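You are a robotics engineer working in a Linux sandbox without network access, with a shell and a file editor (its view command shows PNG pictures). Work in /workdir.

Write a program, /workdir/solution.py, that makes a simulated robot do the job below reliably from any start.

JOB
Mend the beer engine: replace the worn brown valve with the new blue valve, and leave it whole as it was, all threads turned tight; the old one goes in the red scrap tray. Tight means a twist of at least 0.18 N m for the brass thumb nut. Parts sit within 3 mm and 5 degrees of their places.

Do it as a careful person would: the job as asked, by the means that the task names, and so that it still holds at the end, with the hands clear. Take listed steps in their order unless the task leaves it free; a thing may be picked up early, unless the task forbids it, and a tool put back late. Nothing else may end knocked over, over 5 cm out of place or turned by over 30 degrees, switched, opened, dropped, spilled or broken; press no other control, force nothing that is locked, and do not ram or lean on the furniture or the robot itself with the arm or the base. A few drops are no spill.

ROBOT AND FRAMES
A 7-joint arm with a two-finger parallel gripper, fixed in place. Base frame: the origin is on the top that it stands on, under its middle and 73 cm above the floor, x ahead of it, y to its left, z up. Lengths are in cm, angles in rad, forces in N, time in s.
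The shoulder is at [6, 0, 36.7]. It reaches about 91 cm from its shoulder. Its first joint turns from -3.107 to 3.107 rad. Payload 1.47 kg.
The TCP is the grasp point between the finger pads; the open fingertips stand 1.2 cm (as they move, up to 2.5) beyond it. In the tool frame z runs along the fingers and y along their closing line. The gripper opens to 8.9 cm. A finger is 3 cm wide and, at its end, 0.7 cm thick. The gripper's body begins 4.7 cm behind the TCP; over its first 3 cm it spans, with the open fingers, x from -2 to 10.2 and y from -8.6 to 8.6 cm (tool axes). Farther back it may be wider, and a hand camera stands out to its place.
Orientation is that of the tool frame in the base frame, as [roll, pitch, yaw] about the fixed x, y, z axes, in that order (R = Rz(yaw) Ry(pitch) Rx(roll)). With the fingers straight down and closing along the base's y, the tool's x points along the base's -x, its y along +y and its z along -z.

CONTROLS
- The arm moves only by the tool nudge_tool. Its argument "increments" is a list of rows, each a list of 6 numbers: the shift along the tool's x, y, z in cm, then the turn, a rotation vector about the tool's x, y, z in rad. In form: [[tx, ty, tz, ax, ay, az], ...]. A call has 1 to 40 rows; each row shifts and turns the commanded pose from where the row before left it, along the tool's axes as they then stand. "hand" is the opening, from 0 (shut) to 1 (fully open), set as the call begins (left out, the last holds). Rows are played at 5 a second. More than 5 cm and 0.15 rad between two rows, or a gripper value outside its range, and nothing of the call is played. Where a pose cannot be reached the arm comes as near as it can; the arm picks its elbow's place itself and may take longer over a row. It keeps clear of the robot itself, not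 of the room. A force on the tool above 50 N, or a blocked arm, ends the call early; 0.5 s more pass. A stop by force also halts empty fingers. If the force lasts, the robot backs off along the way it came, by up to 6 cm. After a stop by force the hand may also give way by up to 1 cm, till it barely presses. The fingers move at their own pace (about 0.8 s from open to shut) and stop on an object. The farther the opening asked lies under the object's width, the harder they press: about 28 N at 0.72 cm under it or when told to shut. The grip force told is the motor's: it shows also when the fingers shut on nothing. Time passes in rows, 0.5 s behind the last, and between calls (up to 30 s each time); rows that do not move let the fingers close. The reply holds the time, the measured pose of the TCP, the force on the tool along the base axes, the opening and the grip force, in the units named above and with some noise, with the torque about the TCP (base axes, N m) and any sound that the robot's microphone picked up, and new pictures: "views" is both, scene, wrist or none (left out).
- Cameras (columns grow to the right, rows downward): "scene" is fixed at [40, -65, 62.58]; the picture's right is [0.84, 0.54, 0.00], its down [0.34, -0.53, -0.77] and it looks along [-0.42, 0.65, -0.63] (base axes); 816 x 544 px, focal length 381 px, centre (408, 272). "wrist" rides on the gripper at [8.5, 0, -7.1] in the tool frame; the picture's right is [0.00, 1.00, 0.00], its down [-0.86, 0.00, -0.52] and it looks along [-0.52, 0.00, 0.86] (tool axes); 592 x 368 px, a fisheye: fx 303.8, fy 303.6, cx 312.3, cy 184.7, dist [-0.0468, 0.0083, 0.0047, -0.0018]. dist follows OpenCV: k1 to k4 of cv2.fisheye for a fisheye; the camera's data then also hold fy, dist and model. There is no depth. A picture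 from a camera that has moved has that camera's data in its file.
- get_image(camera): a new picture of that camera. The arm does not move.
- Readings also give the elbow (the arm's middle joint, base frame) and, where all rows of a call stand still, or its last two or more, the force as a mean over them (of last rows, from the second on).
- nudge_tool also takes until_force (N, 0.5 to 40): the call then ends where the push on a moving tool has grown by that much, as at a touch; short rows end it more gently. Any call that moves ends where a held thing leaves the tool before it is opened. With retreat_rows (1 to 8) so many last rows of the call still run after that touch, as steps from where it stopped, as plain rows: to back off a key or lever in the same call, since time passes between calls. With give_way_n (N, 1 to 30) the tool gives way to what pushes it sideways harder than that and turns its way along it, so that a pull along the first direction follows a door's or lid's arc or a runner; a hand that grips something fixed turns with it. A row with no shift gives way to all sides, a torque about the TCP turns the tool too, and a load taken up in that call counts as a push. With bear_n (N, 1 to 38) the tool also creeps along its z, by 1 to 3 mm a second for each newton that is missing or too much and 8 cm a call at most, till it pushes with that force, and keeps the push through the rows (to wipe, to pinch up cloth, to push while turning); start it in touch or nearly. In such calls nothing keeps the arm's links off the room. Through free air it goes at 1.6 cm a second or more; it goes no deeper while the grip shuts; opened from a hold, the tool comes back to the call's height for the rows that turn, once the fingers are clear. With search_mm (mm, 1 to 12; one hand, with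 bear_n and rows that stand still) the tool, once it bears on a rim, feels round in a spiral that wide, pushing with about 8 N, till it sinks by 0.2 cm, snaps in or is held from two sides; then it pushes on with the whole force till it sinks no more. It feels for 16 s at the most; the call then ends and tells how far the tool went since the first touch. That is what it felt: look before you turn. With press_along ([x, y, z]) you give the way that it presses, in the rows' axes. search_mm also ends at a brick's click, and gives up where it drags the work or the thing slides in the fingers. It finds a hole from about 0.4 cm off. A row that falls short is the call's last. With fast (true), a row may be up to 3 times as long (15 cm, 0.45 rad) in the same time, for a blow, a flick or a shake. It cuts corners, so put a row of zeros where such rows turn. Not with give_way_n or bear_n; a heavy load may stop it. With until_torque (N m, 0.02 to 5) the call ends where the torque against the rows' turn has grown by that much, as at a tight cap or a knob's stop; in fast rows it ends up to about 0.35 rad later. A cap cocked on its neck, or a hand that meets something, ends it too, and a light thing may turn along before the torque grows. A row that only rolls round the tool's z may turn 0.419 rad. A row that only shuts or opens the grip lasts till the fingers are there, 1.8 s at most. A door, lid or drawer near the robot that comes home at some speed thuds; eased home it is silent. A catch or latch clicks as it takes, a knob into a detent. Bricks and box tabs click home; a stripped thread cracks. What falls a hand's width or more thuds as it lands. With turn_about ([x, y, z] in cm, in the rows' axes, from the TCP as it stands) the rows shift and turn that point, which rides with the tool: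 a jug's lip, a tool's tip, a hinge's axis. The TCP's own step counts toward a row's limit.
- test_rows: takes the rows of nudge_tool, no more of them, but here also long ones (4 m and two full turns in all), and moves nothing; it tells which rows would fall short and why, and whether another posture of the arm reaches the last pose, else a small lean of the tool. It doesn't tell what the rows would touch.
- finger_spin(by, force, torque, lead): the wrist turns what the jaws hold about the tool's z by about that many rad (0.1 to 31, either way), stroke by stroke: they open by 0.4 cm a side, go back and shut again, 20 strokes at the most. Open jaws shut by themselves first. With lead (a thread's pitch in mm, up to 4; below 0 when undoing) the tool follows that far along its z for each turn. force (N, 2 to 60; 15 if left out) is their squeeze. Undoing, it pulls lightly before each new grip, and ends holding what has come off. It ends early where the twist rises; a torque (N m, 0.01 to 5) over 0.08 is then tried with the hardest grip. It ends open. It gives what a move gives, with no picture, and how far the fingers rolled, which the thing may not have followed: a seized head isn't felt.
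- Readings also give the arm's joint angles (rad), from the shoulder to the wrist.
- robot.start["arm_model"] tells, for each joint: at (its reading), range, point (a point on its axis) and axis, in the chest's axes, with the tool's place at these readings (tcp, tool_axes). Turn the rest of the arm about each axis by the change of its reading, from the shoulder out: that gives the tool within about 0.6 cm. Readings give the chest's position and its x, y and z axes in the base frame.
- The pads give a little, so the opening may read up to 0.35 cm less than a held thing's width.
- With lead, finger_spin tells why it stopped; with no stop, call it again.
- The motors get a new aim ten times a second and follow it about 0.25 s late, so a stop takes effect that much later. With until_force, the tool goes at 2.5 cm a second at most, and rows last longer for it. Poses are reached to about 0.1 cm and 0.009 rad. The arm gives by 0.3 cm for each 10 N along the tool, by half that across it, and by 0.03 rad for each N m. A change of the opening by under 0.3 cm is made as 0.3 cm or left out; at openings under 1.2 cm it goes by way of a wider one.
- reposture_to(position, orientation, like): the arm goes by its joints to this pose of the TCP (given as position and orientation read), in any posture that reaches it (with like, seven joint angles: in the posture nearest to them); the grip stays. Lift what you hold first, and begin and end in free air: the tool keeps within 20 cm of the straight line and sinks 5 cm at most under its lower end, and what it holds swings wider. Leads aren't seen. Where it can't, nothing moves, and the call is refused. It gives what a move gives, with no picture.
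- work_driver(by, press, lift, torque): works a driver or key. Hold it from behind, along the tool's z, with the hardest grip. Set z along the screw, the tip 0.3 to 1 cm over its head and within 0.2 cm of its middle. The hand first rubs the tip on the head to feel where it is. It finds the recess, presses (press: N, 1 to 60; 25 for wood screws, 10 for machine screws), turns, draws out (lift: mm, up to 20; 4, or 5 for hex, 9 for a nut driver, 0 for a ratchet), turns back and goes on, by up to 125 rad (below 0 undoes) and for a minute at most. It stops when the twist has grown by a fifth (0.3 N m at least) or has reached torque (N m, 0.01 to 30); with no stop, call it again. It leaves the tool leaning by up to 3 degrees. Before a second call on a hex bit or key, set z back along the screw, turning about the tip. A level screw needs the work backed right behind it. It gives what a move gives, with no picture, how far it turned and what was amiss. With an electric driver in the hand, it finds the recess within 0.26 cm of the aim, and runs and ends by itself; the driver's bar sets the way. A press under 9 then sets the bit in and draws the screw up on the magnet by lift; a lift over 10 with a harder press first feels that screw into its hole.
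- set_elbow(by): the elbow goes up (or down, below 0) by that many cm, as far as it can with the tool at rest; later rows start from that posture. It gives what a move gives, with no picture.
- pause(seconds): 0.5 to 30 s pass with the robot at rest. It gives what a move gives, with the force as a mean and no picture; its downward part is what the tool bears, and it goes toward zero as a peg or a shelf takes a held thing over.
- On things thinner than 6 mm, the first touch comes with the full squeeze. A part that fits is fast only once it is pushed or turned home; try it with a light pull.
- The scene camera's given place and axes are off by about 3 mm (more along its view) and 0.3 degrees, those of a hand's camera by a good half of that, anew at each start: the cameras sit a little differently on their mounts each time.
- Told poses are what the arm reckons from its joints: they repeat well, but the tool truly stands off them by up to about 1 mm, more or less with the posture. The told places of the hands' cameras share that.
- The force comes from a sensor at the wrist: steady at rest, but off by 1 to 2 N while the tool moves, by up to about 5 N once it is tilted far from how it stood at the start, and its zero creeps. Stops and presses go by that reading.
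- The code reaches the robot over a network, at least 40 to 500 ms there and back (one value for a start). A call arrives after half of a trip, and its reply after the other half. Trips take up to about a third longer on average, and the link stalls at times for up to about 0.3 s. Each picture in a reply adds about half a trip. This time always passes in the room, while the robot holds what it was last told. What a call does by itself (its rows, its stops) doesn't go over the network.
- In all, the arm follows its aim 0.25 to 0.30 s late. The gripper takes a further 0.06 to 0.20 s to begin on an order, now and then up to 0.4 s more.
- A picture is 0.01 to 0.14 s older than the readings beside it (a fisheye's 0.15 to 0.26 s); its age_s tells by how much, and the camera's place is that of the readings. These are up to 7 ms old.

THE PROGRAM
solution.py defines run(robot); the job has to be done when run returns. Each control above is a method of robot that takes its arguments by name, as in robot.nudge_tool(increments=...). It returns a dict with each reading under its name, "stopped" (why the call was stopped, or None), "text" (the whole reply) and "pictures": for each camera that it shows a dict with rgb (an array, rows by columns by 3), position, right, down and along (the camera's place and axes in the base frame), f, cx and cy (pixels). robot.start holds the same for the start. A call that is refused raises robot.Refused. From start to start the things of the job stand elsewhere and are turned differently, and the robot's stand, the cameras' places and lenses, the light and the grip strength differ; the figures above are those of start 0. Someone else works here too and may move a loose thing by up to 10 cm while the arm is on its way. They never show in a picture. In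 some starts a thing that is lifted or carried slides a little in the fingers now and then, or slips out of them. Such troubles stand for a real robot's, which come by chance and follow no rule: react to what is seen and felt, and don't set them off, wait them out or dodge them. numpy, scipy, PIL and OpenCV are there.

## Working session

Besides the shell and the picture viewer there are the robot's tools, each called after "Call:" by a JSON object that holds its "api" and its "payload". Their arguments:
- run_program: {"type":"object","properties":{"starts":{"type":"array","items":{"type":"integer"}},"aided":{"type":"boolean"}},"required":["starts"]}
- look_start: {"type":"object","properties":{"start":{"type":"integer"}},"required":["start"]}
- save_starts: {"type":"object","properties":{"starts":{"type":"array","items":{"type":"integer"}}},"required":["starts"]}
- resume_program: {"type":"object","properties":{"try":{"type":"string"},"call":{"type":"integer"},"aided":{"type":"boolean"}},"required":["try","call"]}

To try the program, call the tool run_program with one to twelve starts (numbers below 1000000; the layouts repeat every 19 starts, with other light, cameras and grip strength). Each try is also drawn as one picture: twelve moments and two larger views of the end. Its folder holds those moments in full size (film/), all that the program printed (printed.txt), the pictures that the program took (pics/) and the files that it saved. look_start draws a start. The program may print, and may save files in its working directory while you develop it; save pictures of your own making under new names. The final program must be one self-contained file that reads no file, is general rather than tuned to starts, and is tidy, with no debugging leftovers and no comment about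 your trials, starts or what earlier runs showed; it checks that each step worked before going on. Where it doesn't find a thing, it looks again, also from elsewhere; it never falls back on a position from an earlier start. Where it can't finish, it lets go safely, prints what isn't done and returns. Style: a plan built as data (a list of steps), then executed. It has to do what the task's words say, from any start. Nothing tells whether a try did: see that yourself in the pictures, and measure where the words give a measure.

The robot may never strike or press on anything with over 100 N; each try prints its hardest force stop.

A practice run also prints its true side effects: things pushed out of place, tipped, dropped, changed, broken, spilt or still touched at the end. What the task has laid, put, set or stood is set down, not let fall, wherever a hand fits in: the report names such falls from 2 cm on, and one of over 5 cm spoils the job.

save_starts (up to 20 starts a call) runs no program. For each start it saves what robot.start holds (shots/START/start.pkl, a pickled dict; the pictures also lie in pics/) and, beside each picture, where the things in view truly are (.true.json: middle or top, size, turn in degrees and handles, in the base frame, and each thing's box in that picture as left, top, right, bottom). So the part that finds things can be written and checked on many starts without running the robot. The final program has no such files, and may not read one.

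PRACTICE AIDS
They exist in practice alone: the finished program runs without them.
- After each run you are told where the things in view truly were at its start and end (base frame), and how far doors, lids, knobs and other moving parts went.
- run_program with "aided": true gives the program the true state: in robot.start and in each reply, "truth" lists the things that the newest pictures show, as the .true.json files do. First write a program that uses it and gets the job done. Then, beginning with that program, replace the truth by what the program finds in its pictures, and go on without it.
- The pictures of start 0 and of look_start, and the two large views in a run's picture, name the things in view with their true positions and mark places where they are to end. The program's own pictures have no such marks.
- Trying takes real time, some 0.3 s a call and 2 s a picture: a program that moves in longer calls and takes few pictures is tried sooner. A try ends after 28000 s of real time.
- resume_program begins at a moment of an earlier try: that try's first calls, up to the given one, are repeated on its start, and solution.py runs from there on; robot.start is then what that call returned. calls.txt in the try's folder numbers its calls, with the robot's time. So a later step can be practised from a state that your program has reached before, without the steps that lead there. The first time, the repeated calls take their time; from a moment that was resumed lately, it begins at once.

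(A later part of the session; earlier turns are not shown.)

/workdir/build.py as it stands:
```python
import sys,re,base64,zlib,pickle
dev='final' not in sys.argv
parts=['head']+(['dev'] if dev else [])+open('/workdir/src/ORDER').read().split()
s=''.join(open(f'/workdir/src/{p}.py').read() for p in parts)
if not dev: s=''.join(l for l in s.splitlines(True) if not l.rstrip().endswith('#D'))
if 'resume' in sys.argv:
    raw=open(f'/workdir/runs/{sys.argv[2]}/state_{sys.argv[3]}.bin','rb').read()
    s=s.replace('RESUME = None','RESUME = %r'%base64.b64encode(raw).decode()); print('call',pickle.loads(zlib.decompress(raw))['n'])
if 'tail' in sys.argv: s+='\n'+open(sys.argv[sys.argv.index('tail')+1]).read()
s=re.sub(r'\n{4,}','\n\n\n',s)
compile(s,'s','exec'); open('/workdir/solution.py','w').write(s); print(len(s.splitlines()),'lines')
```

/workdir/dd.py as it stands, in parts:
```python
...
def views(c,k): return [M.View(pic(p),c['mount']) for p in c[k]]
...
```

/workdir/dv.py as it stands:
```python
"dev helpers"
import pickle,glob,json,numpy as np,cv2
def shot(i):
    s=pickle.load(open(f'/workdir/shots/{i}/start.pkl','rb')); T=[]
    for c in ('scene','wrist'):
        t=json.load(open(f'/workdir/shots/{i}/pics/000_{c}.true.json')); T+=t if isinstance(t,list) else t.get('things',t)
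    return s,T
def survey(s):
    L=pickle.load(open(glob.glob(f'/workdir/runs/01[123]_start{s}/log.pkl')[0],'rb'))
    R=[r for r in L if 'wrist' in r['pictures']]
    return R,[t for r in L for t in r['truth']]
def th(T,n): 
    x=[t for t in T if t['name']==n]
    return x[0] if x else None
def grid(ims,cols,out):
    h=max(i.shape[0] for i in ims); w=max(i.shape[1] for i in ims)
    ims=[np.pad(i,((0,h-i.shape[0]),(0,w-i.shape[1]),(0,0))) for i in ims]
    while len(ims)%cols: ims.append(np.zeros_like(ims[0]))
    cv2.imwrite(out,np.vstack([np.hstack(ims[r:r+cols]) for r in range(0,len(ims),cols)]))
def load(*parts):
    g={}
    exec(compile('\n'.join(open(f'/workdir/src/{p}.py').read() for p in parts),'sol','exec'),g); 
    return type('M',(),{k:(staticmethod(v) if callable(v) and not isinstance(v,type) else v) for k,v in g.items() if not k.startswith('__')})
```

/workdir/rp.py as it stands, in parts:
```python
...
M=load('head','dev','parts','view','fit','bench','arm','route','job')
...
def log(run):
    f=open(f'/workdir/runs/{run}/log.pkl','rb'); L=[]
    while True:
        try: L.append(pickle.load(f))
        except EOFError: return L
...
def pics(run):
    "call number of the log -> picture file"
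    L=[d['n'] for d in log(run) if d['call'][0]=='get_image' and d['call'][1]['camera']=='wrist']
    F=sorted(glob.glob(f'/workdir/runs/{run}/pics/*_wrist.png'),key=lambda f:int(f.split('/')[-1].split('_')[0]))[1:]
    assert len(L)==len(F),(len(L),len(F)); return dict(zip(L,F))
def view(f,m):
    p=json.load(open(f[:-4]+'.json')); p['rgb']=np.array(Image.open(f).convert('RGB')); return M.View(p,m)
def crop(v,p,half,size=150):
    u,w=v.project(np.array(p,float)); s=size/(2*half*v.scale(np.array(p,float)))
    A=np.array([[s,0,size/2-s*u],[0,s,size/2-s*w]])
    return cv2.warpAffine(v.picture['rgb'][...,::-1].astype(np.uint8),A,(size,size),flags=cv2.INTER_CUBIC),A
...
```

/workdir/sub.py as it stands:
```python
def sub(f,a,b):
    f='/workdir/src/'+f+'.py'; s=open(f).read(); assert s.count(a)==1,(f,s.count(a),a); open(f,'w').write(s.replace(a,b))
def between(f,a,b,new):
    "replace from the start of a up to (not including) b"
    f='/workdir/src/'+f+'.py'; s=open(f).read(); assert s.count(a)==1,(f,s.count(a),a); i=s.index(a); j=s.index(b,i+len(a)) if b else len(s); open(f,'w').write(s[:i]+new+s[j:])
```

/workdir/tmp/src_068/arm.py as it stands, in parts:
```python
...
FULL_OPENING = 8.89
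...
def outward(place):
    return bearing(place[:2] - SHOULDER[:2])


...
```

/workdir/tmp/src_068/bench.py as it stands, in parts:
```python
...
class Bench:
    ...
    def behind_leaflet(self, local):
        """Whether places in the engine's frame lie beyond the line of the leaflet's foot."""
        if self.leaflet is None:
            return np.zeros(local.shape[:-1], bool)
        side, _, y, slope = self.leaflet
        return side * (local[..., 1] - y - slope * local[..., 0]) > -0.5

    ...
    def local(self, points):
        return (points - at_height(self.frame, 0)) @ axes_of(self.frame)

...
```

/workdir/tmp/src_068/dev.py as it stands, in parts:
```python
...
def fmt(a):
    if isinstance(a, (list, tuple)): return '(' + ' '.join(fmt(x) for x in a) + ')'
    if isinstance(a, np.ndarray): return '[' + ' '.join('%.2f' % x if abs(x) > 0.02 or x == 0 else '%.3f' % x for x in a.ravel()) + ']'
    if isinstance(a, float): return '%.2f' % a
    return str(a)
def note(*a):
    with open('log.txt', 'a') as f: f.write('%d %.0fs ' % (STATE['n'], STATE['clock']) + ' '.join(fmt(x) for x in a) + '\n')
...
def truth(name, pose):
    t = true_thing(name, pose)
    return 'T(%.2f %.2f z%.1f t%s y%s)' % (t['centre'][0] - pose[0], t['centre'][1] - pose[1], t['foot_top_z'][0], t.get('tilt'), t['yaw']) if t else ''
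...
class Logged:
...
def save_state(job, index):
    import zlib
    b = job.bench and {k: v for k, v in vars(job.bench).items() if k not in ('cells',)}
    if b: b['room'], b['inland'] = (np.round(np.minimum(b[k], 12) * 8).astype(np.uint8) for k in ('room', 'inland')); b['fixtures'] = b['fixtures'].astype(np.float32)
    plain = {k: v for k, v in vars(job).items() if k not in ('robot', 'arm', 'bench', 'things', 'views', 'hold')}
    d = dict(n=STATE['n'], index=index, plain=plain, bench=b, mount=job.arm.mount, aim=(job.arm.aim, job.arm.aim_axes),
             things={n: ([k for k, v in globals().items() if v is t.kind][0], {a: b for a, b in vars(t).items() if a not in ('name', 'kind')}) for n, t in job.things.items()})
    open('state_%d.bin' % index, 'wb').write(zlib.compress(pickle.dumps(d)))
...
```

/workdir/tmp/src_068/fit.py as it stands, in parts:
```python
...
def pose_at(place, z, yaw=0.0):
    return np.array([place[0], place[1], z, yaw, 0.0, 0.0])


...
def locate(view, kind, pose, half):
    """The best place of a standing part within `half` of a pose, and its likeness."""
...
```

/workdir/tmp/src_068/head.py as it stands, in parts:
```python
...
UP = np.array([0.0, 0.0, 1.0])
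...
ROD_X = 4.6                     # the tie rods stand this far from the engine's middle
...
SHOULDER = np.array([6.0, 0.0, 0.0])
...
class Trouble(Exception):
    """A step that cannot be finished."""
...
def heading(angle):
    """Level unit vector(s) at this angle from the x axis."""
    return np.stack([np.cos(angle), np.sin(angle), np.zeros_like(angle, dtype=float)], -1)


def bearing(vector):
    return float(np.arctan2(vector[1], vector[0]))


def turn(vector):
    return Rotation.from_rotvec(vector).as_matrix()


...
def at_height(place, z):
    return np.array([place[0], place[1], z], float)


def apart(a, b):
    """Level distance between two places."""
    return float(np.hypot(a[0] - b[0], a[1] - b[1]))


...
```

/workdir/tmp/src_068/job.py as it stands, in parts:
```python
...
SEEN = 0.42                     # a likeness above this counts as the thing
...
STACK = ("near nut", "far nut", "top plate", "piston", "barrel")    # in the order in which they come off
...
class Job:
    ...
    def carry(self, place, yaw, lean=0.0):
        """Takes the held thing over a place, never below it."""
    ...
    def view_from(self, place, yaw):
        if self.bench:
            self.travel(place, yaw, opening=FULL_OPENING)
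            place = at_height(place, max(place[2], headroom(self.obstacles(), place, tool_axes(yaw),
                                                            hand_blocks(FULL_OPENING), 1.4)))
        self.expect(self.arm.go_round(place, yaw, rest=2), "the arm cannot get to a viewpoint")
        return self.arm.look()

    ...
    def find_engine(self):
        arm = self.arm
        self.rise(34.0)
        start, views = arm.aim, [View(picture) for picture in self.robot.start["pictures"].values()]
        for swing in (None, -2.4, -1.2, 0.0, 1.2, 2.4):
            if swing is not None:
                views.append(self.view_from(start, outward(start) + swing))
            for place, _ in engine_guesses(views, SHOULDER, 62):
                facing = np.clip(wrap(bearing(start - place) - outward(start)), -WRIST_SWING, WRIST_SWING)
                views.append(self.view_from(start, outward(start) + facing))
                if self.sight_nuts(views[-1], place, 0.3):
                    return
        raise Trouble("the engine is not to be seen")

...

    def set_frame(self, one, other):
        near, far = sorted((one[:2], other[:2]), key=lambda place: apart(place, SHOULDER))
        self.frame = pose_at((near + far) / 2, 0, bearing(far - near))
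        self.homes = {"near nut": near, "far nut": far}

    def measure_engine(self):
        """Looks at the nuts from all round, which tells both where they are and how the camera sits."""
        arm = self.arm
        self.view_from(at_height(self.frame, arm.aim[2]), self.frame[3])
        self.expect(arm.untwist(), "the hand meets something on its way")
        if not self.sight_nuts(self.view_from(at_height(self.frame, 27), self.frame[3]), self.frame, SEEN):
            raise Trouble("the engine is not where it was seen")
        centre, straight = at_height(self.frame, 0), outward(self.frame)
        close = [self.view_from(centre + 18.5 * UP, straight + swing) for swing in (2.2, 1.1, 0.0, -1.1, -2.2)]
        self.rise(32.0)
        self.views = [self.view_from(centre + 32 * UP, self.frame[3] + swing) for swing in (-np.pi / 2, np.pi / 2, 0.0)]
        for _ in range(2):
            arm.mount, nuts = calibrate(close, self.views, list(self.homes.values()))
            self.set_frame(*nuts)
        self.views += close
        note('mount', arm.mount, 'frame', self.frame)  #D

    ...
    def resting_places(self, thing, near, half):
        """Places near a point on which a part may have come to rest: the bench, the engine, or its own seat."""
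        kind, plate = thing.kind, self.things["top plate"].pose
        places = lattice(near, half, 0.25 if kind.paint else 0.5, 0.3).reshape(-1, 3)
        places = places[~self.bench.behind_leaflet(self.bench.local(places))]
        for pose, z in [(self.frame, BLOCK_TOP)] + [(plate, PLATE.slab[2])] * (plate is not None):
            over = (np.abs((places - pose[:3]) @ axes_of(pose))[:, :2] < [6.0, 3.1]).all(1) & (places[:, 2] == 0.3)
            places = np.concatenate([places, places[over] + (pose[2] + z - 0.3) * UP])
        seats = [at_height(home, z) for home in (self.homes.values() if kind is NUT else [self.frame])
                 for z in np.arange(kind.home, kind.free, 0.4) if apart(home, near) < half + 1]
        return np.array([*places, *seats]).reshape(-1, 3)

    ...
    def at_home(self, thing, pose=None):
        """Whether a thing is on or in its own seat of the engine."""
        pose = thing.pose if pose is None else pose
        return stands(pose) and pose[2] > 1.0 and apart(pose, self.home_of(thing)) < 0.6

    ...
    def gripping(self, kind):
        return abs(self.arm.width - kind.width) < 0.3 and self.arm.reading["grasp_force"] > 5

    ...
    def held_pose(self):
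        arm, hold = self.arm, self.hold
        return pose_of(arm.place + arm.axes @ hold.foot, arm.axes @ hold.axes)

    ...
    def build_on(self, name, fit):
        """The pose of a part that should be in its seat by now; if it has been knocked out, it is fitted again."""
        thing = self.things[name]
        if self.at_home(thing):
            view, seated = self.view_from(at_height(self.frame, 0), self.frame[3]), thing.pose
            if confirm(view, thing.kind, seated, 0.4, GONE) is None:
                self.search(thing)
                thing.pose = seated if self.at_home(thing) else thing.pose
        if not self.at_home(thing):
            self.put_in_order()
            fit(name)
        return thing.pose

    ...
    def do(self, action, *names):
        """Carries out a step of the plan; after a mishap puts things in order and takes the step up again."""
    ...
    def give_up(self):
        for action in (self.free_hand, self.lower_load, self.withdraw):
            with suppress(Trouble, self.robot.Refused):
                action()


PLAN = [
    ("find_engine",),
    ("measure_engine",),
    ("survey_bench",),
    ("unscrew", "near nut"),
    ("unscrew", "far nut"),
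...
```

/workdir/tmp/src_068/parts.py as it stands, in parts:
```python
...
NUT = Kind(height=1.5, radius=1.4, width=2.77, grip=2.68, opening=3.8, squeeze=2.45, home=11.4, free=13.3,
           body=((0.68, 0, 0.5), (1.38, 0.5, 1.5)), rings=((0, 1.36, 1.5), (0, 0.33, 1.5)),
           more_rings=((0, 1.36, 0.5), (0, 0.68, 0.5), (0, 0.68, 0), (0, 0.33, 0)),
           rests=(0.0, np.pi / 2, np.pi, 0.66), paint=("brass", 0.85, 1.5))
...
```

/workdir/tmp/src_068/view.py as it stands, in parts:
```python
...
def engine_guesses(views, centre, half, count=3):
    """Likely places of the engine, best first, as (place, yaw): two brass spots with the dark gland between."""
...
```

```bash
cd /workdir; for s in 303 304 306 308; do mkdir -p keep/068_start$s; cp -r runs/068_start$s/pics runs/068_start$s/log.* keep/068_start$s/; done; grep -n -A40 "== 12" runs/068_start306/log.txt | cut -c1-230 | head -50; echo; head -30 runs/068_start303/log.txt | cut -c1-200; grep -n '!!' runs/068_start304/log.txt | cut -c1-200
```

```text
139:445 804s == 12 fit_plate top plate
140-449 809s see 11.50 [28.72 -20.66 2.90 -0.79 0.00 0.00] 0.73 shown 1.00 moved [-0.03 -0.03]
141-449 809s grip top plate 0.04 0.10 0.00
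142-456 823s see 2.40 [37.23 -38.20 0.00 -0.79 0.00 0.00] 0.96 shown 1.00 moved [-0.008 -0.04]
143-456 823s at top plate T(-0.03 0.10 z0.0 t0 y-45.0)
144-460 828s see 2.40 [37.24 -38.17 0.00 -0.79 0.00 0.00] 0.93 shown 1.00 moved [0.011 0.03]
145-460 828s at top plate T(-0.04 0.07 z0.0 t0 y-45.0)
146-463 832s hold top plate [0.012 -0.00 2.42] -0.00 seen [-0.02 -0.010 2.45] w 5.61 H[-0.007 0.017 2.42]t0
147-463 832s carry 27 ([18.00 -6.00 2.00] [16.00 -5.00 5.00] [14.00 -2.00 3.00] [13.00 2.00 4.00] [10.00 6.00 4.00] [6.00 9.00 5.00] [4.00 9.00 9.00] [2.00 7.00 13.00] [1.00 4.00 17.00])
148-470 847s track top plate slid [-0.013 0.008 0.38] 0.89 H[-0.03 0.010 2.82]t0
149-478 858s !! stopped in row 2: the held thing left the tool; the commanded pose is now the measured one
150-480 863s TROUBLE the top plate slipped out of the fingers
151-491 883s guess top plate 0.70 [28.87 -20.75 10.17 2.36 -0.001 0.002] T(0.03 0.05 z10.2 t0 y-45.0)
152-503 925s checked ((0.68 [28.85 -20.78 10.19 2.37 -0.006 0.013])) T(0.04 0.07 z10.2 t0 y-45.0)
153-508 939s see 11.50 [28.77 -20.69 2.90 -0.79 0.00 0.00] 0.08 shown 1.00 moved [0.02 -0.05]
154-547 1027s guess piston 0.37 [2.99 1.08 1.70 2.36 -0.51 -0.45] T(28.21 -24.50 z2.9 t0 y-45.0)
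155-549 1068s !! out of reach, approached as far as the arm can: row 39 (row 39: the arm would meet the robot's body; short by 1.9 cm and 0.07 rad)
156-550 1070s !! out of reach, approached as far as the arm can: row 1 (row 1: the arm would meet the robot's body; short by 2.8 cm and 0.087 rad)
157-551 1071s !! out of reach, approached as far as the arm can: row 1 (row 1: the arm would meet the robot's body; short by 2.8 cm and 0.087 rad)
158-551 1071s TROUBLE the arm cannot get across
159-586 1160s guess piston 0.38 [3.65 0.82 2.27 2.36 -0.50 -0.46] T(27.59 -24.18 z2.9 t0 y-45.0)
160-589 1203s !! out of reach, approached as far as the arm can: row 39 (row 39: the arm would meet the robot's body; short by 1.9 cm and 0.07 rad)
161-590 1205s !! out of reach, approached as far as the arm can: row 1 (row 1: the arm would meet the robot's body; short by 2.9 cm and 0.087 rad)
162-591 1206s !! out of reach, approached as far as the arm can: row 1 (row 1: the arm would meet the robot's body; short by 2.9 cm and 0.087 rad)
163-591 1206s TROUBLE the arm cannot get across
164-626 1292s guess piston 0.38 [3.48 0.53 2.41 2.36 -0.52 -0.45] T(27.70 -23.99 z2.9 t0 y-45.0)
165-628 1333s !! out of reach, approached as far as the arm can: row 38 (row 38: the arm would meet the robot's body; short by 1.0 cm and 0.035 rad)
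166-629 1334s !! out of reach, approached as far as the arm can: row 1 (row 1: the arm would meet the robot's body; short by 2.7 cm and 0.087 rad)
167-630 1336s !! out of reach, approached as far as the arm can: row 1 (row 1: the arm would meet the robot's body; short by 2.7 cm and 0.087 rad)
168-630 1336s TROUBLE the arm cannot get across
169-665 1426s guess piston 0.39 [3.19 0.88 2.02 2.36 -0.50 -0.43] T(27.90 -24.25 z2.9 t0 y-45.0)
170-667 1467s !! out of reach, approached as far as the arm can: row 39 (row 39: the arm would meet the robot's body; short by 1.8 cm and 0.052 rad)
171-668 1469s !! out of reach, approached as far as the arm can: row 1 (row 1: the arm would meet the robot's body; short by 2.8 cm and 0.087 rad)
172-669 1470s !! out of reach, approached as far as the arm can: row 1 (row 1: the arm would meet the robot's body; short by 2.8 cm and 0.087 rad)
173-669 1470s TROUBLE the arm cannot get across
174-669 1470s GIVE UP the arm cannot get across

0 0s == 0 find_engine
2 7s sight [23.49 -20.79 0.00] 2.36 (([25.88 -23.73] 0.22) ([19.71 -17.50] 0.45))
4 9s sight [-61.65 8.25 0.00] 0.00 (([-67.46 7.04] 0.00) ([-58.18 7.12] 0.00))
6 10s sight [23.16 -20.13 0.00] 2.36 (([25.93 -23.89] 0.28) ([18.88 -17.38] 0.65))
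10 24s sight [23.49 -20.79 0.00] 2.36 (([25.89 -23.74] 0.25) ([19.68 -17.50] 0.44))
12 25s sight [-9.84 -13.20 0.00] 1.48 (([-9.68 -17.53] 0.13) ([-8.45 -8.02] 0.34))
14 28s sight [21.18 -24.42 0.00] 2.97 (([25.11 -23.82] 0.59) ([16.41 -22.50] 0.11))
18 41s sight [23.49 -20.46 0.00] 2.36 (([27.28 -22.72] 0.22) ([19.68 -17.50] 0.44))
20 42s sight [-9.51 -11.88 0.00] 1.92 (([-8.61 -17.81] 0.16) ([-9.90 -6.78] 0.15))
22 45s sight [-16.77 17.16 0.00] 0.00 (([-22.22 16.31] 0.00) ([-13.34 15.99] 0.00))
26 55s sight [23.16 -20.13 0.00] 2.36 (([25.91 -23.76] 0.27) ([18.85 -17.36] 0.58))
28 56s sight [-9.51 -12.21 0.00] 1.66 (([-8.54 -17.64] 0.18) ([-8.55 -7.06] 0.38))
30 58s sight [23.49 -20.79 0.00] 2.44 (([27.76 -22.48] 0.20) ([18.87 -17.38] 0.56))
34 70s sight [23.16 -20.46 0.00] 2.36 (([25.89 -23.76] 0.28) ([18.81 -17.36] 0.60))
36 72s sight [-9.51 -12.21 0.00] 1.83 (([-7.05 -16.53] 0.17) ([-8.79 -7.48] 0.34))
38 74s sight [19.20 -14.19 0.00] 1.22 (([18.83 -17.35] 0.65) ([21.69 -9.27] 0.09))
42 91s sight [23.49 -20.79 0.00] 2.36 (([25.95 -23.75] 0.29) ([19.76 -17.45] 0.41))
44 93s sight [-10.17 -13.53 0.00] 1.57 (([-10.50 -18.83] 0.11) ([-8.61 -8.33] 0.31))
46 95s sight [12.93 -15.18 0.00] 3.05 (([18.78 -17.34] 0.59) ([9.51 -15.91] 0.08))
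46 95s TROUBLE the engine is not to be seen
48 97s sight [23.16 -20.13 0.00] 2.36 (([27.44 -22.69] 0.29) ([18.85 -17.34] 0.55))
50 99s sight [-61.65 8.25 0.00] 0.00 (([-67.46 7.04] 0.00) ([-58.18 7.12] 0.00))
52 101s sight [23.16 -20.13 0.00] 2.36 (([25.96 -23.83] 0.28) ([18.89 -17.39] 0.61))
56 114s sight [23.49 -20.79 0.00] 2.36 (([25.95 -23.79] 0.28) ([19.70 -17.47] 0.43))
58 116s sight [-9.51 -11.55 0.00] 1.92 (([-8.41 -17.47] 0.17) ([-10.06 -6.64] 0.11))
60 119s sight [21.18 -24.42 0.00] 2.97 (([25.54 -24.59] 0.34) ([16.46 -22.54] 0.12))
64 131s sight [23.16 -20.13 0.00] 2.36 (([25.94 -23.75] 0.31) ([18.86 -17.34] 0.64))
64 131s == 1 measure_engine
68 136s sight [21.74 -20.55 0.00] 2.36 (([25.11 -23.88] 0.90) ([18.69 -17.45] 0.79))
85 167s calib 16 0.53 12.90
185:606 878s !! stopped in row 5: the held thing left the tool; the commanded pose is now the measured one
```

```bash
cd /workdir && cat > t40.py <<'E'
from rp import *
run='068_start303'; P=pics(run); ims=[]
for n in (2,6,68):
    v=view(P[n],None); c=crop(v,[21.7,-20.7,12],9,368)[0]; ims.append(np.hstack([cv2.imread(P[n]),c]) if n==2 else c); print(v.eye)
cv2.imwrite('m.png',np.hstack(ims))
E
python3 t40.py; grep -n -B12 -A12 "does not go in" runs/068_start308/log.txt | cut -c1-220; grep -n -E "TROUBLE|== " runs/068_start308/log.txt | head -20
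```

```text
[ 49.3  -22.41  40.96]
[ 48.63 -25.23  40.94]
[ 28.77 -26.18  33.99]
210-765 1024s enter piston [-0.18 -0.18] [-0.19 -0.17] [34.73 5.46 10.25 -0.007 -0.004 -0.002] [-0.30 0.30 0.80] True T(0.17 0.04 z10.2 t0 y0.0)
211-766 1024s track piston slid [-0.04 -0.010 0.05] 0.80 H[0.25 -0.05 12.07]t0
212-773 1031s enter piston [-0.10 -0.23] [-0.05 -0.26] [34.87 5.38 10.28 0.002 -0.002 -0.002] [-0.40 0.00 0.40] True T(0.13 0.02 z10.2 t0 y1.0)
213-774 1031s track piston slid [-0.09 0.004 0.07] 0.84 H[0.21 -0.019 12.10]t0
214-781 1039s enter piston [-0.000 -0.25] [-0.07 -0.30] [34.93 5.41 10.21 -0.000 0.004 0.001] [-0.70 0.30 0.60] True T(0.27 -0.01 z10.2 t0 y1.0)
215-782 1039s track piston slid [0.04 -0.013 -0.004] 0.83 H[0.25 0.013 12.10]t0
216-789 1046s enter piston [0.10 -0.23] [0.03 -0.16] [34.97 5.47 10.21 -0.009 0.004 0.003] [-0.70 0.30 0.60] True T(0.23 -0.07 z10.2 t0 y0.0)
217-790 1046s track piston slid [0.03 -0.008 -0.016] 0.82 H[0.22 0.07 12.10]t0
218-797 1054s enter piston [0.18 -0.18] [0.12 -0.27] [35.08 5.50 10.25 0.000 -0.002 0.005] [-0.60 0.30 0.70] True T(0.22 -0.00 z10.2 t1 y1.0)
219-798 1054s track piston slid [0.05 0.02 0.015] 0.79 H[0.20 0.001 12.14]t1
220-805 1062s enter piston [0.23 -0.10] [0.21 -0.10] [35.24 5.63 10.21 0.000 0.002 -0.005] [-0.40 0.40 0.40] True T(0.26 -0.03 z10.2 t0 y1.0)
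221-806 1062s track piston slid [0.05 -0.03 0.014] 0.83 H[0.24 0.03 12.10]t0
222:806 1062s TROUBLE the piston does not go in
223-809 1064s track piston slid [0.04 -0.04 -0.02] 0.84 H[0.26 0.06 12.15]t0
224-809 1064s park piston [16.10 3.50 0.00] 0.00 0 0.80
225-809 1064s carry 20 ([0.00 -0.00 12.00] [0.00 4.00 12.00] [0.00 7.00 10.00] [2.00 8.00 4.00] [6.00 8.00 3.00] [11.00 6.00 3.00] [15.00 4.00 2.00])
226-814 1072s track piston slid [0.04 -0.013 -0.005] 0.73 H[0.23 -0.03 12.14]t0
227-816 1075s down piston [51.08 9.09 0.016 -0.003 -0.004 -0.002] False [-0.30 0.20 0.50] T(0.23 -0.01 z0.0 t0 y1.0)
228-822 1081s see 8.00 [34.91 5.69 2.20 -0.002 0.00 0.00] 0.69 shown 1.00 moved [0.009 0.03]
229-822 1081s grip piston 0.00 -0.20 0.00
230-828 1088s see 11.50 [51.11 9.05 0.00 -0.003 0.00 0.00] 0.75 shown 1.00 moved [0.04 -0.04]
231-828 1088s at piston T(0.19 0.05 z0.0 t0 y1.0)
232-832 1093s see 11.50 [51.08 9.06 0.00 -0.003 0.00 0.00] 0.81 shown 1.00 moved [-0.03 0.007]
233-832 1093s at piston T(0.22 0.04 z0.0 t0 y1.0)
234-839 1100s hold piston [0.013 -0.00 9.97] -0.00 seen [0.03 -0.016 9.93] w 1.20 H[0.20 -0.07 9.97]t0
1:0 0s == 0 find_engine
3:3 6s == 1 measure_engine
8:24 40s == 2 survey_bench
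12:26 44s == 3 unscrew near nut
34:95 178s == 4 unscrew far nut
56:169 311s == 5 remove top plate
67:199 353s == 6 remove piston
78:231 392s == 7 remove barrel
88:261 425s TROUBLE the barrel slipped out of the fingers
91:284 473s == 8 scrap old valve
103:329 536s == 9 fit_valve new valve
120:408 656s == 10 fit_barrel barrel
142:490 756s == 11 fit_piston piston
222:806 1062s TROUBLE the piston does not go in
246:883 1155s == 12 fit_plate top plate
260:942 1232s == 13 run_on far nut
283:1055 1392s == 14 run_on near nut
306:1155 1546s == 15 tighten near nut
328:1204 1600s == 16 tighten far nut
356:1259 1658s == 17 tighten near nut
```

View /workdir/tmp/m.png

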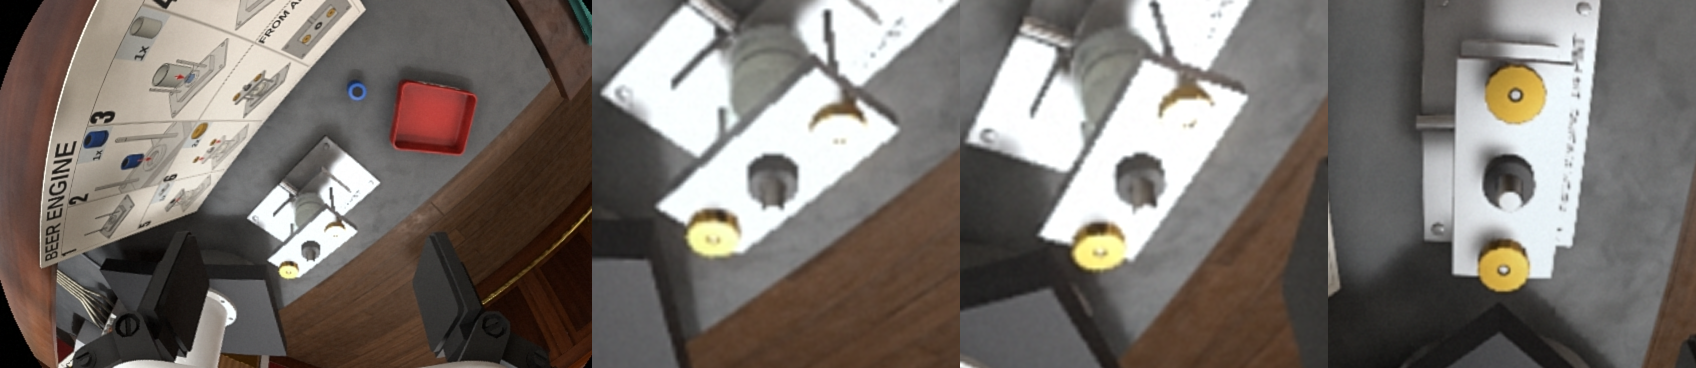

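```bash
cd /workdir && sed -n '4,7p;133,186p;234,245p' runs/068_start308/log.txt | grep -v "track piston" | cut -c1-200; python3 - <<'E'
import sys; sys.path.insert(0,'/workdir')
from rp import *
for d in log('068_start304'):
    if d.get('stopped') and 'force' in d['stopped'] and 'grown' not in d['stopped'] and max(map(abs,d['wrist_force']))>30: print(d['n'],d['stopped'][:150],d['position'],d['wrist_force'],{k:v for k,v in d['call'][1].items() if k!='increments'})
E
grep -n -E "== |TROUBLE" runs/068_start304/log.txt | cut -c1-60 | sed -n 9,16p
```

```text
7 10s sight [34.74 5.25 0.00] 0.00 (([30.47 5.57] 0.83) ([39.58 5.57] 0.91))
24 40s calib 16 0.74 12.90
24 40s calib 16 0.74 12.90
24 40s mount [-0.04 0.10 -0.17 -0.001 -0.002 -0.001] frame [34.93 5.67 0.00 -0.002 0.00 0.00]
452 711s at barrel T(0.09 -0.01 z0.0 t180 y-50.0)
460 720s see 8.00 [50.40 14.70 0.00 -0.004 0.00 0.00] 0.72 shown 1.00 moved [-0.011 -0.018]
460 720s at barrel T(0.10 0.00 z0.0 t180 y-50.0)
467 726s hold barrel [-0.003 -0.00 6.81] -0.00 seen [0.03 0.015 6.77] w 5.53 H[0.09 -0.03 6.81]t180
467 726s carry 27 ([15.00 9.00 2.00] [16.00 4.00 2.00] [16.00 -0.00 2.00] [14.00 -3.00 4.00] [10.00 -5.00 4.00] [7.00 -7.00 6.00] [2.00 -8.00 6.00] [-2.00 -6.00 6.00] [0.00 -2.00 8.00])
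475 740s track barrel slid [-0.06 -0.010 0.016] 0.76 H[0.017 0.05 6.84]t179
484 751s enter barrel [0.00 0.00] [0.08 -0.05] [34.94 5.62 2.24 0.000 -0.005 0.002] [0.00 0.10 0.00] False T(0.06 0.08 z2.2 t180 y-46.0)
485 752s seat [34.97 5.63 2.23 0.000 -0.004 0.002] [-0.30 -0.20 0.80] T(0.03 0.07 z2.2 t180 y-46.0)
490 756s seated barrel [-0.03 -0.007 2.20 0.00 0.00 0.00] 0.65 T(0.10 0.04 z2.2 t180 y-47.0)
490 756s == 11 fit_piston piston
494 760s see 8.00 [34.90 5.65 2.20 -0.002 0.00 0.00] 0.67 shown 1.00 moved [0.006 -0.012]
494 760s grip piston 0.00 -0.45 0.00
504 771s see 11.50 [39.80 16.17 0.00 -0.001 0.00 0.00] 0.72 shown 1.00 moved [-0.06 -0.014]
504 771s at piston T(0.20 0.03 z0.0 t0 y0.0)
512 780s see 11.50 [39.80 16.18 0.00 -0.001 0.00 0.00] 0.82 shown 1.00 moved [-0.000 0.004]
512 780s at piston T(0.20 0.02 z0.0 t0 y0.0)
519 786s hold piston [-0.018 -0.00 10.07] -0.00 seen [-0.016 -0.03 10.06] w 1.20 H[0.18 -0.016 10.07]t0
519 786s carry 14 ([5.00 11.00 2.00] [2.00 10.00 6.00] [0.00 8.00 10.00] [0.00 5.00 14.00] [-0.00 0.00 14.00])
533 803s enter piston [0.00 0.00] [0.05 0.02] [35.02 5.66 10.01 0.003 -0.002 -0.009] [-0.40 0.30 0.80] True T(0.08 0.04 z10.0 t0 y1.0)
541 811s enter piston [0.08 0.00] [0.08 -0.03] [34.96 5.66 10.02 -0.002 -0.002 0.002] [-0.70 0.30 0.80] True T(0.14 0.04 z10.0 t0 y0.0)
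549 819s enter piston [0.04 0.07] [0.08 0.14] [35.00 5.82 10.19 0.000 0.006 -0.002] [-0.50 0.10 0.70] True T(0.10 -0.02 z10.2 t0 y1.0)
557 827s enter piston [-0.04 0.07] [-0.06 0.10] [34.94 5.74 9.98 -0.002 0.006 -0.002] [-0.60 0.40 0.70] True T(0.16 -0.04 z10.0 t0 y0.0)
565 834s enter piston [-0.08 0.000] [-0.10 0.13] [34.82 5.79 10.08 -0.002 0.007 -0.001] [-0.30 0.20 0.50] True T(0.18 -0.09 z10.0 t0 y0.0)
573 842s enter piston [-0.04 -0.07] [-0.09 -0.02] [34.86 5.61 10.09 -0.002 -0.002 0.002] [-0.60 0.10 0.80] True T(0.14 -0.01 z10.0 t0 y0.0)
581 850s enter piston [0.04 -0.07] [0.003 -0.11] [34.91 5.56 10.09 -0.002 -0.003 0.002] [-0.40 0.10 0.80] True T(0.19 0.04 z10.0 t0 y0.0)
589 857s enter piston [0.16 0.00] [0.12 0.10] [35.06 5.69 10.28 -0.004 0.007 -0.000] [-0.50 0.30 0.80] True T(0.14 0.01 z10.2 t0 y0.0)
597 865s enter piston [0.14 0.08] [0.011 0.06] [34.98 5.76 10.09 -0.002 -0.002 0.005] [-0.60 0.20 0.70] True T(0.22 0.04 z10.0 t0 y0.0)
605 872s enter piston [0.08 0.14] [0.18 0.15] [35.07 5.82 10.30 -0.002 -0.006 -0.002] [-0.60 0.30 0.80] True T(0.13 0.08 z10.2 t0 y0.0)
613 880s enter piston [0.000 0.16] [0.04 0.21] [35.01 5.91 10.28 -0.002 0.004 -0.006] [-0.70 0.10 1.00] True T(0.09 -0.01 z10.2 t1 y0.0)
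621 887s enter piston [-0.08 0.14] [-0.08 0.15] [34.87 5.80 10.11 -0.011 -0.006 -0.002] [-0.40 0.20 0.80] True T(0.13 -0.00 z10.0 t0 y0.0)
629 895s enter piston [-0.14 0.08] [-0.17 0.15] [34.77 5.82 10.07 0.002 0.006 0.003] [-0.10 0.30 0.80] True T(0.13 -0.02 z10.0 t0 y1.0)
637 903s enter piston [-0.16 0.000] [-0.18 0.03] [34.72 5.71 10.09 0.002 0.004 0.002] [-0.30 0.20 1.00] True T(0.18 -0.01 z10.0 t0 y1.0)
645 910s enter piston [-0.14 -0.08] [-0.20 -0.17] [34.79 5.46 10.28 -0.007 -0.006 0.004] [-0.40 0.50 0.50] True T(0.11 0.04 z10.2 t0 y0.0)
653 918s enter piston [-0.08 -0.14] [-0.18 -0.17] [34.73 5.47 10.27 0.000 -0.005 0.005] [-0.60 0.30 0.80] True T(0.17 0.03 z10.2 t1 y1.0)
661 926s enter piston [-0.000 -0.16] [0.03 -0.14] [34.98 5.53 10.09 -0.000 0.004 0.002] [-0.60 0.10 0.80] True T(0.12 -0.03 z10.0 t0 y1.0)
669 933s enter piston [0.08 -0.14] [0.11 -0.07] [35.07 5.61 10.07 -0.007 -0.000 -0.005] [-0.30 0.30 0.60] True T(0.13 -0.01 z10.0 t0 y0.0)
839 1100s hold piston [0.013 -0.00 9.97] -0.00 seen [0.03 -0.016 9.93] w 1.20 H[0.20 -0.07 9.97]t0
839 1100s carry 20 ([16.00 3.00 2.00] [12.00 5.00 5.00] [8.00 7.00 5.00] [3.00 8.00 6.00] [-0.00 8.00 10.00] [0.00 5.00 14.00] [0.00 1.00 14.00])
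852 1118s enter piston [0.00 0.00] [0.03 -0.007] [34.93 5.63 9.92 -0.005 -0.002 0.000] [-0.30 0.50 0.70] True T(0.27 0.07 z10.0 t0 y0.0)
860 1127s enter piston [0.08 0.00] [0.03 0.08] [34.94 5.72 9.91 0.004 -0.002 0.001] [-0.50 0.30 0.30] True T(0.26 -0.02 z10.0 t0 y0.0)
868 1134s enter piston [0.04 0.07] [0.03 0.17] [34.97 5.84 10.11 -0.001 0.004 0.004] [-0.60 0.30 0.80] True T(0.23 -0.04 z10.2 t0 y0.0)
876 1147s enter piston [-0.04 0.07] [-0.11 -0.018] [34.85 5.66 7.56 -0.002 -0.009 0.000] [-0.40 0.40 -0.80] False T(0.15 0.04 z10.6 t0 y0.0)
878 1151s seat [34.87 5.65 2.82 -0.002 -0.007 -0.002] [0.00 0.30 0.00] T(0.23 0.05 z2.9 t0 y0.0)
883 1155s seated piston [-0.10 -0.000 2.90 0.00 0.00 0.00] 0.75 T(0.17 0.03 z2.9 t0 y0.0)
89:269 441s == 8 scrap old valve
101:309 494s == 9 fit_valve new valve
124:386 607s == 10 fit_barrel barrel
136:428 658s == 11 fit_piston piston
163:530 777s == 12 fit_plate top plate
177:586 851s == 13 run_on far nut
186:607 879s TROUBLE the far nut slipped out of the fingers
213:754 1109s == 14 run_on near nut
```

```bash
cd /workdir && sed -n '84,91p;120,132p' runs/068_start308/log.txt | cut -c1-200; python3 - <<'E'
import glob,re,collections
for pre in ('048','053','064','068'):
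    out=[]
    for f in sorted(glob.glob(f'/workdir/runs/{pre}_*/log.txt')):
        t=open(f).read(); b=re.findall(r'seated barrel.* t(\d+) ',t); e=re.findall(r'enter piston .*(True|False) T\(\S+ \S+ z(\S+)',t)
        out.append('%s:t%s n%d(%d)'%(f.split('start')[1].split('/')[0],b[-1] if b else '-',len(e),sum(z=='10.0' for k,z in e if k=='True')))
    print(pre,' '.join(out))
for pre in ('033','034','035','041','053','064','065','068'):
    print(pre,[open(f).read().count('slipped out') for f in sorted(glob.glob(f'/workdir/runs/{pre}_*/printed.txt'))])
E
```

```text
259 420s track barrel slid [0.016 -0.04 0.04] 0.76 H[0.13 -0.012 6.81]t0
259 420s park barrel [15.40 9.10 0.00] 0.00 0 0.80
259 420s carry 25 ([-0.00 0.00 8.00] [-1.00 -4.00 8.00] [-0.00 -7.00 6.00] [4.00 -8.00 6.00] [7.00 -6.00 6.00] [11.00 -2.00 6.00] [13.00 2.00 6.00] [15.00 5.00 2.00] [15.00 9.00 2.00])
260 424s !! stopped in row 3: the held thing left the tool; the commanded pose is now the measured one
261 425s TROUBLE the barrel slipped out of the fingers
272 442s guess barrel 0.69 [26.22 -4.64 -0.09 2.62 -0.02 0.008] T(0.15 0.06 z0.0 t180 y-53.0)
284 473s checked ((0.83 [26.32 -4.51 -0.07 0.00 -0.010 0.002])) T(0.07 -0.03 z0.0 t180 y-53.0)
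284 473s == 8 scrap old valve
408 656s == 10 fit_barrel barrel
408 656s grip barrel 16.69 0.21 0.10
418 669s see 8.00 [26.36 -4.45 0.00 0.00 0.00 0.00] 0.86 shown 1.00 moved [0.03 0.015]
418 669s at barrel T(0.04 -0.05 z0.0 t180 y-53.0)
426 678s see 8.00 [26.32 -4.44 0.00 0.00 0.00 0.00] 0.84 shown 1.00 moved [-0.03 0.007]
426 678s at barrel T(0.08 -0.06 z0.0 t180 y-53.0)
433 684s hold barrel [0.53 0.00 6.82] 0.10 seen [0.59 -0.005 6.78] w 5.56 H[0.57 -0.05 6.82]t180
433 684s park barrel [15.40 9.10 0.00] 0.00 0 0.80
433 684s carry 25 ([-8.00 -10.00 3.00] [-5.00 -10.00 6.00] [-1.00 -8.00 6.00] [4.00 -8.00 7.00] [8.00 -7.00 6.00] [12.00 -4.00 4.00] [15.00 0.00 4.00] [16.00 4.00 3.00] [16.00 9.00 3.00])
438 694s track barrel slid [-0.019 -0.014 0.004] 0.73 H[0.60 -0.03 6.77]t180
440 698s down barrel [50.40 14.68 0.010 -0.004 0.002 -0.002] False [-0.30 -0.10 0.50] T(0.11 0.02 z0.0 t180 y-50.0)
442 700s grip barrel 0.00 -0.32 0.00
452 711s see 8.00 [50.41 14.71 0.00 -0.004 0.00 0.00] 0.79 shown 1.00 moved [0.011 0.03]
048 60:t0 n11(8) 61:t0 n4(1) 62:t0 n3(1) 63:t0 n4(0) 64:t0 n6(3) 65:t- n0(0) 66:t0 n1(0) 67:t- n0(0) 68:t0 n1(0) 69:t0 n2(1) 75:t0 n1(0) 76:t- n0(0)
053 100:t0 n5(2) 76:t0 n9(0) 77:t0 n5(0) 78:t0 n4(1) 79:t0 n3(1) 80:t0 n3(1) 81:t0 n1(0) 83:t0 n42(5) 84:t0 n2(0) 86:t0 n1(0) 87:t0 n3(0) 94:t0 n1(0)
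064 28:t0 n1(0) 404:t0 n1(0) 410:t0 n3(0) 413:t0 n10(1) 436:t0 n3(2) 437:t0 n3(1) 439:t0 n5(0) 456:t0 n3(1) 467:t0 n1(0) 472:t0 n6(3) 51:t0 n2(0) 83:t0 n15(5)
068 301:t0 n2(1) 303:t0 n2(0) 304:t0 n8(1) 305:t0 n1(0) 306:t0 n1(0) 307:t0 n3(0) 308:t180 n39(19) 309:t0 n5(3) 310:t0 n1(0) 505:t0 n6(4) 509:t0 n3(0) 511:t0 n5(3)
033 [1, 0, 2, 0, 1, 0, 2, 1, 0, 0, 0, 2]
034 [0, 0, 0, 0, 0, 0, 2, 0, 0, 0, 0, 0]
035 [0, 2, 0, 3, 2, 0, 0, 1, 0, 1, 0, 0]
041 [0, 1, 2, 0, 0, 0, 0, 0, 1, 0, 2, 1]
053 [1, 0, 1, 0, 0, 1, 1, 0, 2, 0, 0, 1]
064 [0, 0, 2, 0, 0, 1, 0, 0, 0, 0, 0, 0]
065 [0, 0, 0, 0, 0, 0, 0, 0, 0, 2, 0, 1]
068 [2, 0, 1, 2, 1, 0, 1, 0, 0, 1, 1, 0]
```

```bash
cd /workdir && python3 - <<'E'
import sys,collections,re; sys.path.insert(0,'/workdir')
from rp import *
L=log('068_start304'); print(collections.Counter(re.sub(r'[\d.]+','#',d['stopped'])[:70] for d in L if d.get('stopped')))
for d in L:
    if d.get('stopped') and '54' in d['stopped']: print(d['n'],d['stopped'][:150],d['position'],d['wrist_force'],{k:v for k,v in d['call'][1].items() if k!='increments'})
E
grep -h -E "pushed|pressed" runs/068_start*/log.txt | cut -c1-150; grep -h "firm" runs/068_start*/log.txt | awk '{print $6}' | sort | uniq -c
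```

```text
Counter({'stopped in row #: the force on the tool changed by as much as was aske': 24, 'stopped in row #: the torque grew by the amount asked; the commanded p': 3, 'stopped in row #: the force on the tool passed its limit at # N (the r': 1, 'stopped in row #: the held thing left the tool; the commanded pose is ': 1})
380 stopped in row 27: the force on the tool passed its limit at 54 N (the readings are from after the stop); the commanded pose is now the measured one [5.77, -35.08, 6.88] [-0.1, 0.6, 1.5] {'until_force': 34}
420 803s pushed [20.73 28.85 2.10 1.03 -0.001 -0.006] [0.20 -0.40 0.80] True T(-0.03 0.05 z2.1 t1 y122.0)
427 820s pressed 34 -0.11 [0.00 -0.20 0.70] T(-0.03 -0.05 z2.0 t0 y122.0)
409 681s pushed [21.69 -20.81 1.99 -0.55 0.002 0.001] [0.50 0.40 0.60] True T(0.01 0.01 z2.0 t0 y-6.0)
416 696s pressed 34 -0.09 [0.30 -0.30 0.40] T(0.01 0.01 z2.0 t0 y-6.0)
375 589s pushed [5.77 -34.96 2.57 -1.32 0.005 -0.004] [0.10 0.50 1.00] True T(-0.07 -0.04 z2.6 t1 y6.0)
382 604s pressed 34 -0.03 [-0.10 -0.20 0.90] T(-0.07 -0.14 z2.0 t0 y6.0)
446 712s pushed [20.76 28.85 2.16 1.02 0.003 -0.004] [0.20 0.10 0.80] True T(0.04 -0.05 z2.0 t0 y141.0)
453 728s pressed 34 -0.12 [0.40 0.00 0.20] T(0.04 -0.05 z2.0 t0 y141.0)
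347 649s pushed [28.85 -20.78 1.99 -0.55 -0.003 -0.002] [-0.80 -0.90 2.10] True T(-0.05 0.08 z2.0 t0 y-40.0)
354 666s pressed 34 -0.07 [-0.20 -0.40 1.20] T(-0.05 0.08 z2.0 t0 y-41.0)
351 547s pushed [24.34 -35.07 2.02 -1.34 0.002 -0.001] [0.30 0.90 0.10] True T(-0.04 -0.03 z2.0 t0 y164.0)
358 563s pressed 34 -0.09 [0.30 0.50 -0.10] T(-0.04 -0.03 z2.0 t0 y164.0)
397 639s pushed [34.95 5.69 2.01 0.24 0.005 0.001] [-0.40 0.00 1.10] True T(0.15 0.01 z2.0 t0 y-12.0)
404 654s pressed 34 -0.11 [-0.10 0.00 1.00] T(0.15 0.01 z2.0 t0 y-12.0)
358 570s pushed [29.97 5.67 2.52 0.24 -0.003 -0.001] [-0.30 0.00 0.20] True T(0.03 0.03 z2.5 t3 y-84.0)
365 586s pressed 34 -0.09 [0.80 0.20 0.60] T(0.13 0.03 z2.0 t0 y-84.0)
352 587s pushed [28.77 -20.70 2.13 -0.56 0.001 -0.001] [0.00 0.20 0.50] True T(0.03 0.00 z2.0 t0 y45.0)
359 604s pressed 34 -0.09 [0.10 -0.20 0.20] T(0.04 0.00 z2.0 t0 y45.0)
346 527s pushed [20.82 21.72 2.03 1.03 0.002 0.008] [0.70 0.40 -0.30] True T(-0.02 -0.02 z2.0 t0 y81.0)
353 541s pressed 34 -0.09 [0.80 0.40 0.20] T(-0.02 -0.02 z2.0 t0 y81.0)
359 553s pushed [5.68 -35.13 2.05 -1.33 0.003 0.002] [-0.40 1.30 0.90] True T(0.02 0.03 z2.0 t0 y145.0)
366 568s pressed 34 -0.09 [-0.10 1.00 1.20] T(0.03 0.03 z2.0 t0 y145.0)
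345 567s pushed [20.75 28.82 2.02 1.03 -0.001 0.002] [0.40 0.60 0.30] True T(0.05 -0.02 z2.0 t0 y139.0)
352 582s pressed 34 -0.08 [0.10 0.40 0.10] T(0.05 -0.02 z2.0 t0 y139.0)
     10 0.28
      7 0.29
      7 0.30
      2 0.31
      4 0.32
      3 0.33
```

```bash
cd /workdir && cat > e11.py <<'E'
from sub import *
between('job','''                views.append(self.view_from(start, outward(start) + facing))''','    def set_frame(','''                for nearer in (0.0, 5.0, 9.0):
                    stand = start + nearer * heading(bearing(place - start))
                    views.append(self.view_from(stand, outward(start) + facing))
                    shown = self.sight_nuts(views[-1], place, 0.3)
                    if shown == 2:
                        return
                    if not shown:
                        break
        raise Trouble("the engine is not to be seen")

    def sight_nuts(self, view, near, least):
        """How many nuts a view shows near a place. Two that are the right way apart set the engine's frame."""
        place, yaw = engine_guesses([view], near, 12, 1)[0]
        nuts, scores = zip(*(locate(view, NUT, pose_at(place + side * ROD_X * heading(yaw), NUT.home), 1.5)
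                             for side in (-1, 1)))
        note('sight', place, yaw, [n[:2] for n in nuts], scores)  #D
        if min(scores) < least or abs(apart(*nuts) - 2 * ROD_X) > 0.5:
            return int(max(scores) > SEEN)
        self.set_frame(*nuts)
        return 2

''')
sub('job','''        if not self.sight_nuts(self.view_from(at_height(self.frame, 27), self.frame[3]), self.frame, SEEN):
            raise''','''        sights = (self.view_from(at_height(self.frame, 27), self.frame[3] + swing) for swing in (0.0, 1.3, -1.3))
        if not any(self.sight_nuts(view, self.frame, SEEN) == 2 for view in sights):
            raise''')
sub('job','''        places = places[~self.bench.behind_leaflet(self.bench.local(places))]
        for pose, z in''','''        ahead, aside, _ = ((places - SHOULDER) @ turn(outward(self.frame) * UP)).T
        places = places[(ahead > np.maximum(0.65 * np.abs(aside), 9)) & ~self.bench.behind_leaflet(self.bench.local(places))]
        for pose, z in''')
sub('job','''        places = places[(ahead > np.maximum(0.65 * np.abs(aside), 9)) & ~self.bench.behind_leaflet(self.bench.local(places))]
''','''        before_robot = ahead > np.maximum(0.65 * np.abs(aside), 9)
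        places = places[before_robot & ~self.bench.behind_leaflet(self.bench.local(places))]
''')
sub('job','''        thing = self.things[name]
        if self.at_home(thing):
            view, seated''','''        thing, next_up = self.things[name], self.things[STACK[STACK.index(name) - 1]]
        if self.at_home(thing) and not self.at_home(next_up):
            view, seated''')
E
python3 e11.py && python3 build.py && cat > t40.py <<'E'
from rp import *
import glob,re
M.note=lambda *a:print('   ',' '.join(M.fmt(x) for x in a))
class J: set_frame=lambda s,*a:None
run='068_start303'; P=pics(run)
for n in (2,4,6,12,14,28): print(n,M.Job.sight_nuts(J(),view(P[n],None),np.array([23.,-20,0]) if n in (2,6,14) else np.array([-9.5,-12,0]),0.3))
E
python3 t40.py; cat exp/drop2.py
```

```text
2167 lines
2 2
4 0
6 1
12 0
14 2
28 0
def run(robot):
    try: run2(robot)
    except Exception:
        import traceback; note('CRASH', traceback.format_exc())
def run2(robot):
    raw = robot; robot = Logged(robot); job = Job(robot); arm = job.arm
    rng = np.random.default_rng(int(abs(raw.start['position'][0]) * 1000) + SEED)
    targets = set(int(t) for t in rng.choice(CHOICES, DROPS, replace=False))
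    note('TARGETS', sorted(targets))
    follow = arm.follow; armed = [False]; carry = job.carry; now = [0]
    def my_follow(path, rest=0, **k):
        if armed[0] and len(path) > 4 and not k:
            armed[0] = False
            n = int(rng.integers(2, len(path) - 1)); th = job.hold.thing
            follow(path[:n]); at = job.held_pose()
            follow(path[n:n + 3], hand=min((arm.width + 0.8) / FULL_OPENING, 1)); follow([], 2)
            note('DROP', th.name, n, len(path), at, job.bench.local(at[:3]))
            return follow(path[n + 3:], 4, hand=th.kind.squeeze / FULL_OPENING)
        return follow(path, rest, **k)
    def my_carry(*a, **k):
        armed[0] = now[0] in targets; targets.discard(now[0])
        try: return carry(*a, **k)
        finally: armed[0] = False
    arm.follow = my_follow; job.carry = my_carry
    for index, step in enumerate(PLAN):
        now[0] = index
        note('==', index, *step)
        try:
            job.do(*step)
        except (Trouble, robot.Refused) as trouble:
            note('GIVE UP', trouble)
            job.give_up()
            print(f"Stopped: {trouble}.")
            return
    print("The beer engine is mended.")
SEED = 2; DROPS = 2; CHOICES = [3, 4, 5, 6, 7, 8, 9, 10, 11, 12, 13, 14]
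```

```bash
cd /workdir && cat > exp/drop4.py <<'E'
def run(robot):
    try: run2(robot)
    except Exception:
        import traceback; note('CRASH', traceback.format_exc()); print('CRASH')
def run2(robot):
    raw = robot; robot = Logged(robot); job = Job(robot); arm = job.arm
    rng = np.random.default_rng(int(abs(raw.start['position'][0]) * 1000) + SEED)
    targets = {int(t): int(rng.integers(1, 4 if t < 9 else 9)) for t in rng.choice(CHOICES, DROPS, replace=False)}
    note('TARGETS', targets)
    follow = arm.follow; carrying = [False]; carry = job.carry; now = [0]
    def my_follow(path, rest=0, **k):
        if job.hold and not carrying[0] and now[0] in targets and path and 'hand' not in k:
            targets[now[0]] -= 1
            if targets[now[0]] <= 0:
                del targets[now[0]]
                n = int(rng.integers(0, len(path))); th = job.hold.thing
                if n: follow(path[:n], **k)
                at = job.held_pose()
                follow([], 3, hand=min((arm.width + 0.6) / FULL_OPENING, 1)); follow([], 2)
                follow([], 4, hand=job.hold.kind.squeeze / FULL_OPENING)
                note('DROP', th.name, n, len(path), job.bench.local(at[:3]), 'w', arm.width, truth(th.name, at))
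                if job.gripping(job.hold.kind): return follow(path[n:], rest, **k)
                arm.reading = {**arm.reading, 'stopped': 'the held thing left the tool'}
                return False
        return follow(path, rest, **k)
    def my_carry(*a, **k):
        carrying[0] = True
        try: return carry(*a, **k)
        finally: carrying[0] = False
    arm.follow = my_follow; job.carry = my_carry
    for index, step in enumerate(PLAN):
        now[0] = index
        save_state(job, index)
        note('==', index, *step)
        try:
            job.do(*step)
        except (Trouble, robot.Refused) as trouble:
            note('GIVE UP', trouble)
            job.give_up()
            print(f"Stopped: {trouble}.")
            return
    print("The beer engine is mended.")
SEED = 1; DROPS = 4; CHOICES = [3, 5, 6, 7, 8, 9, 10, 11, 12, 13, 14]
E
python3 build.py tail exp/drop4.py
```

```text
2211 lines
```

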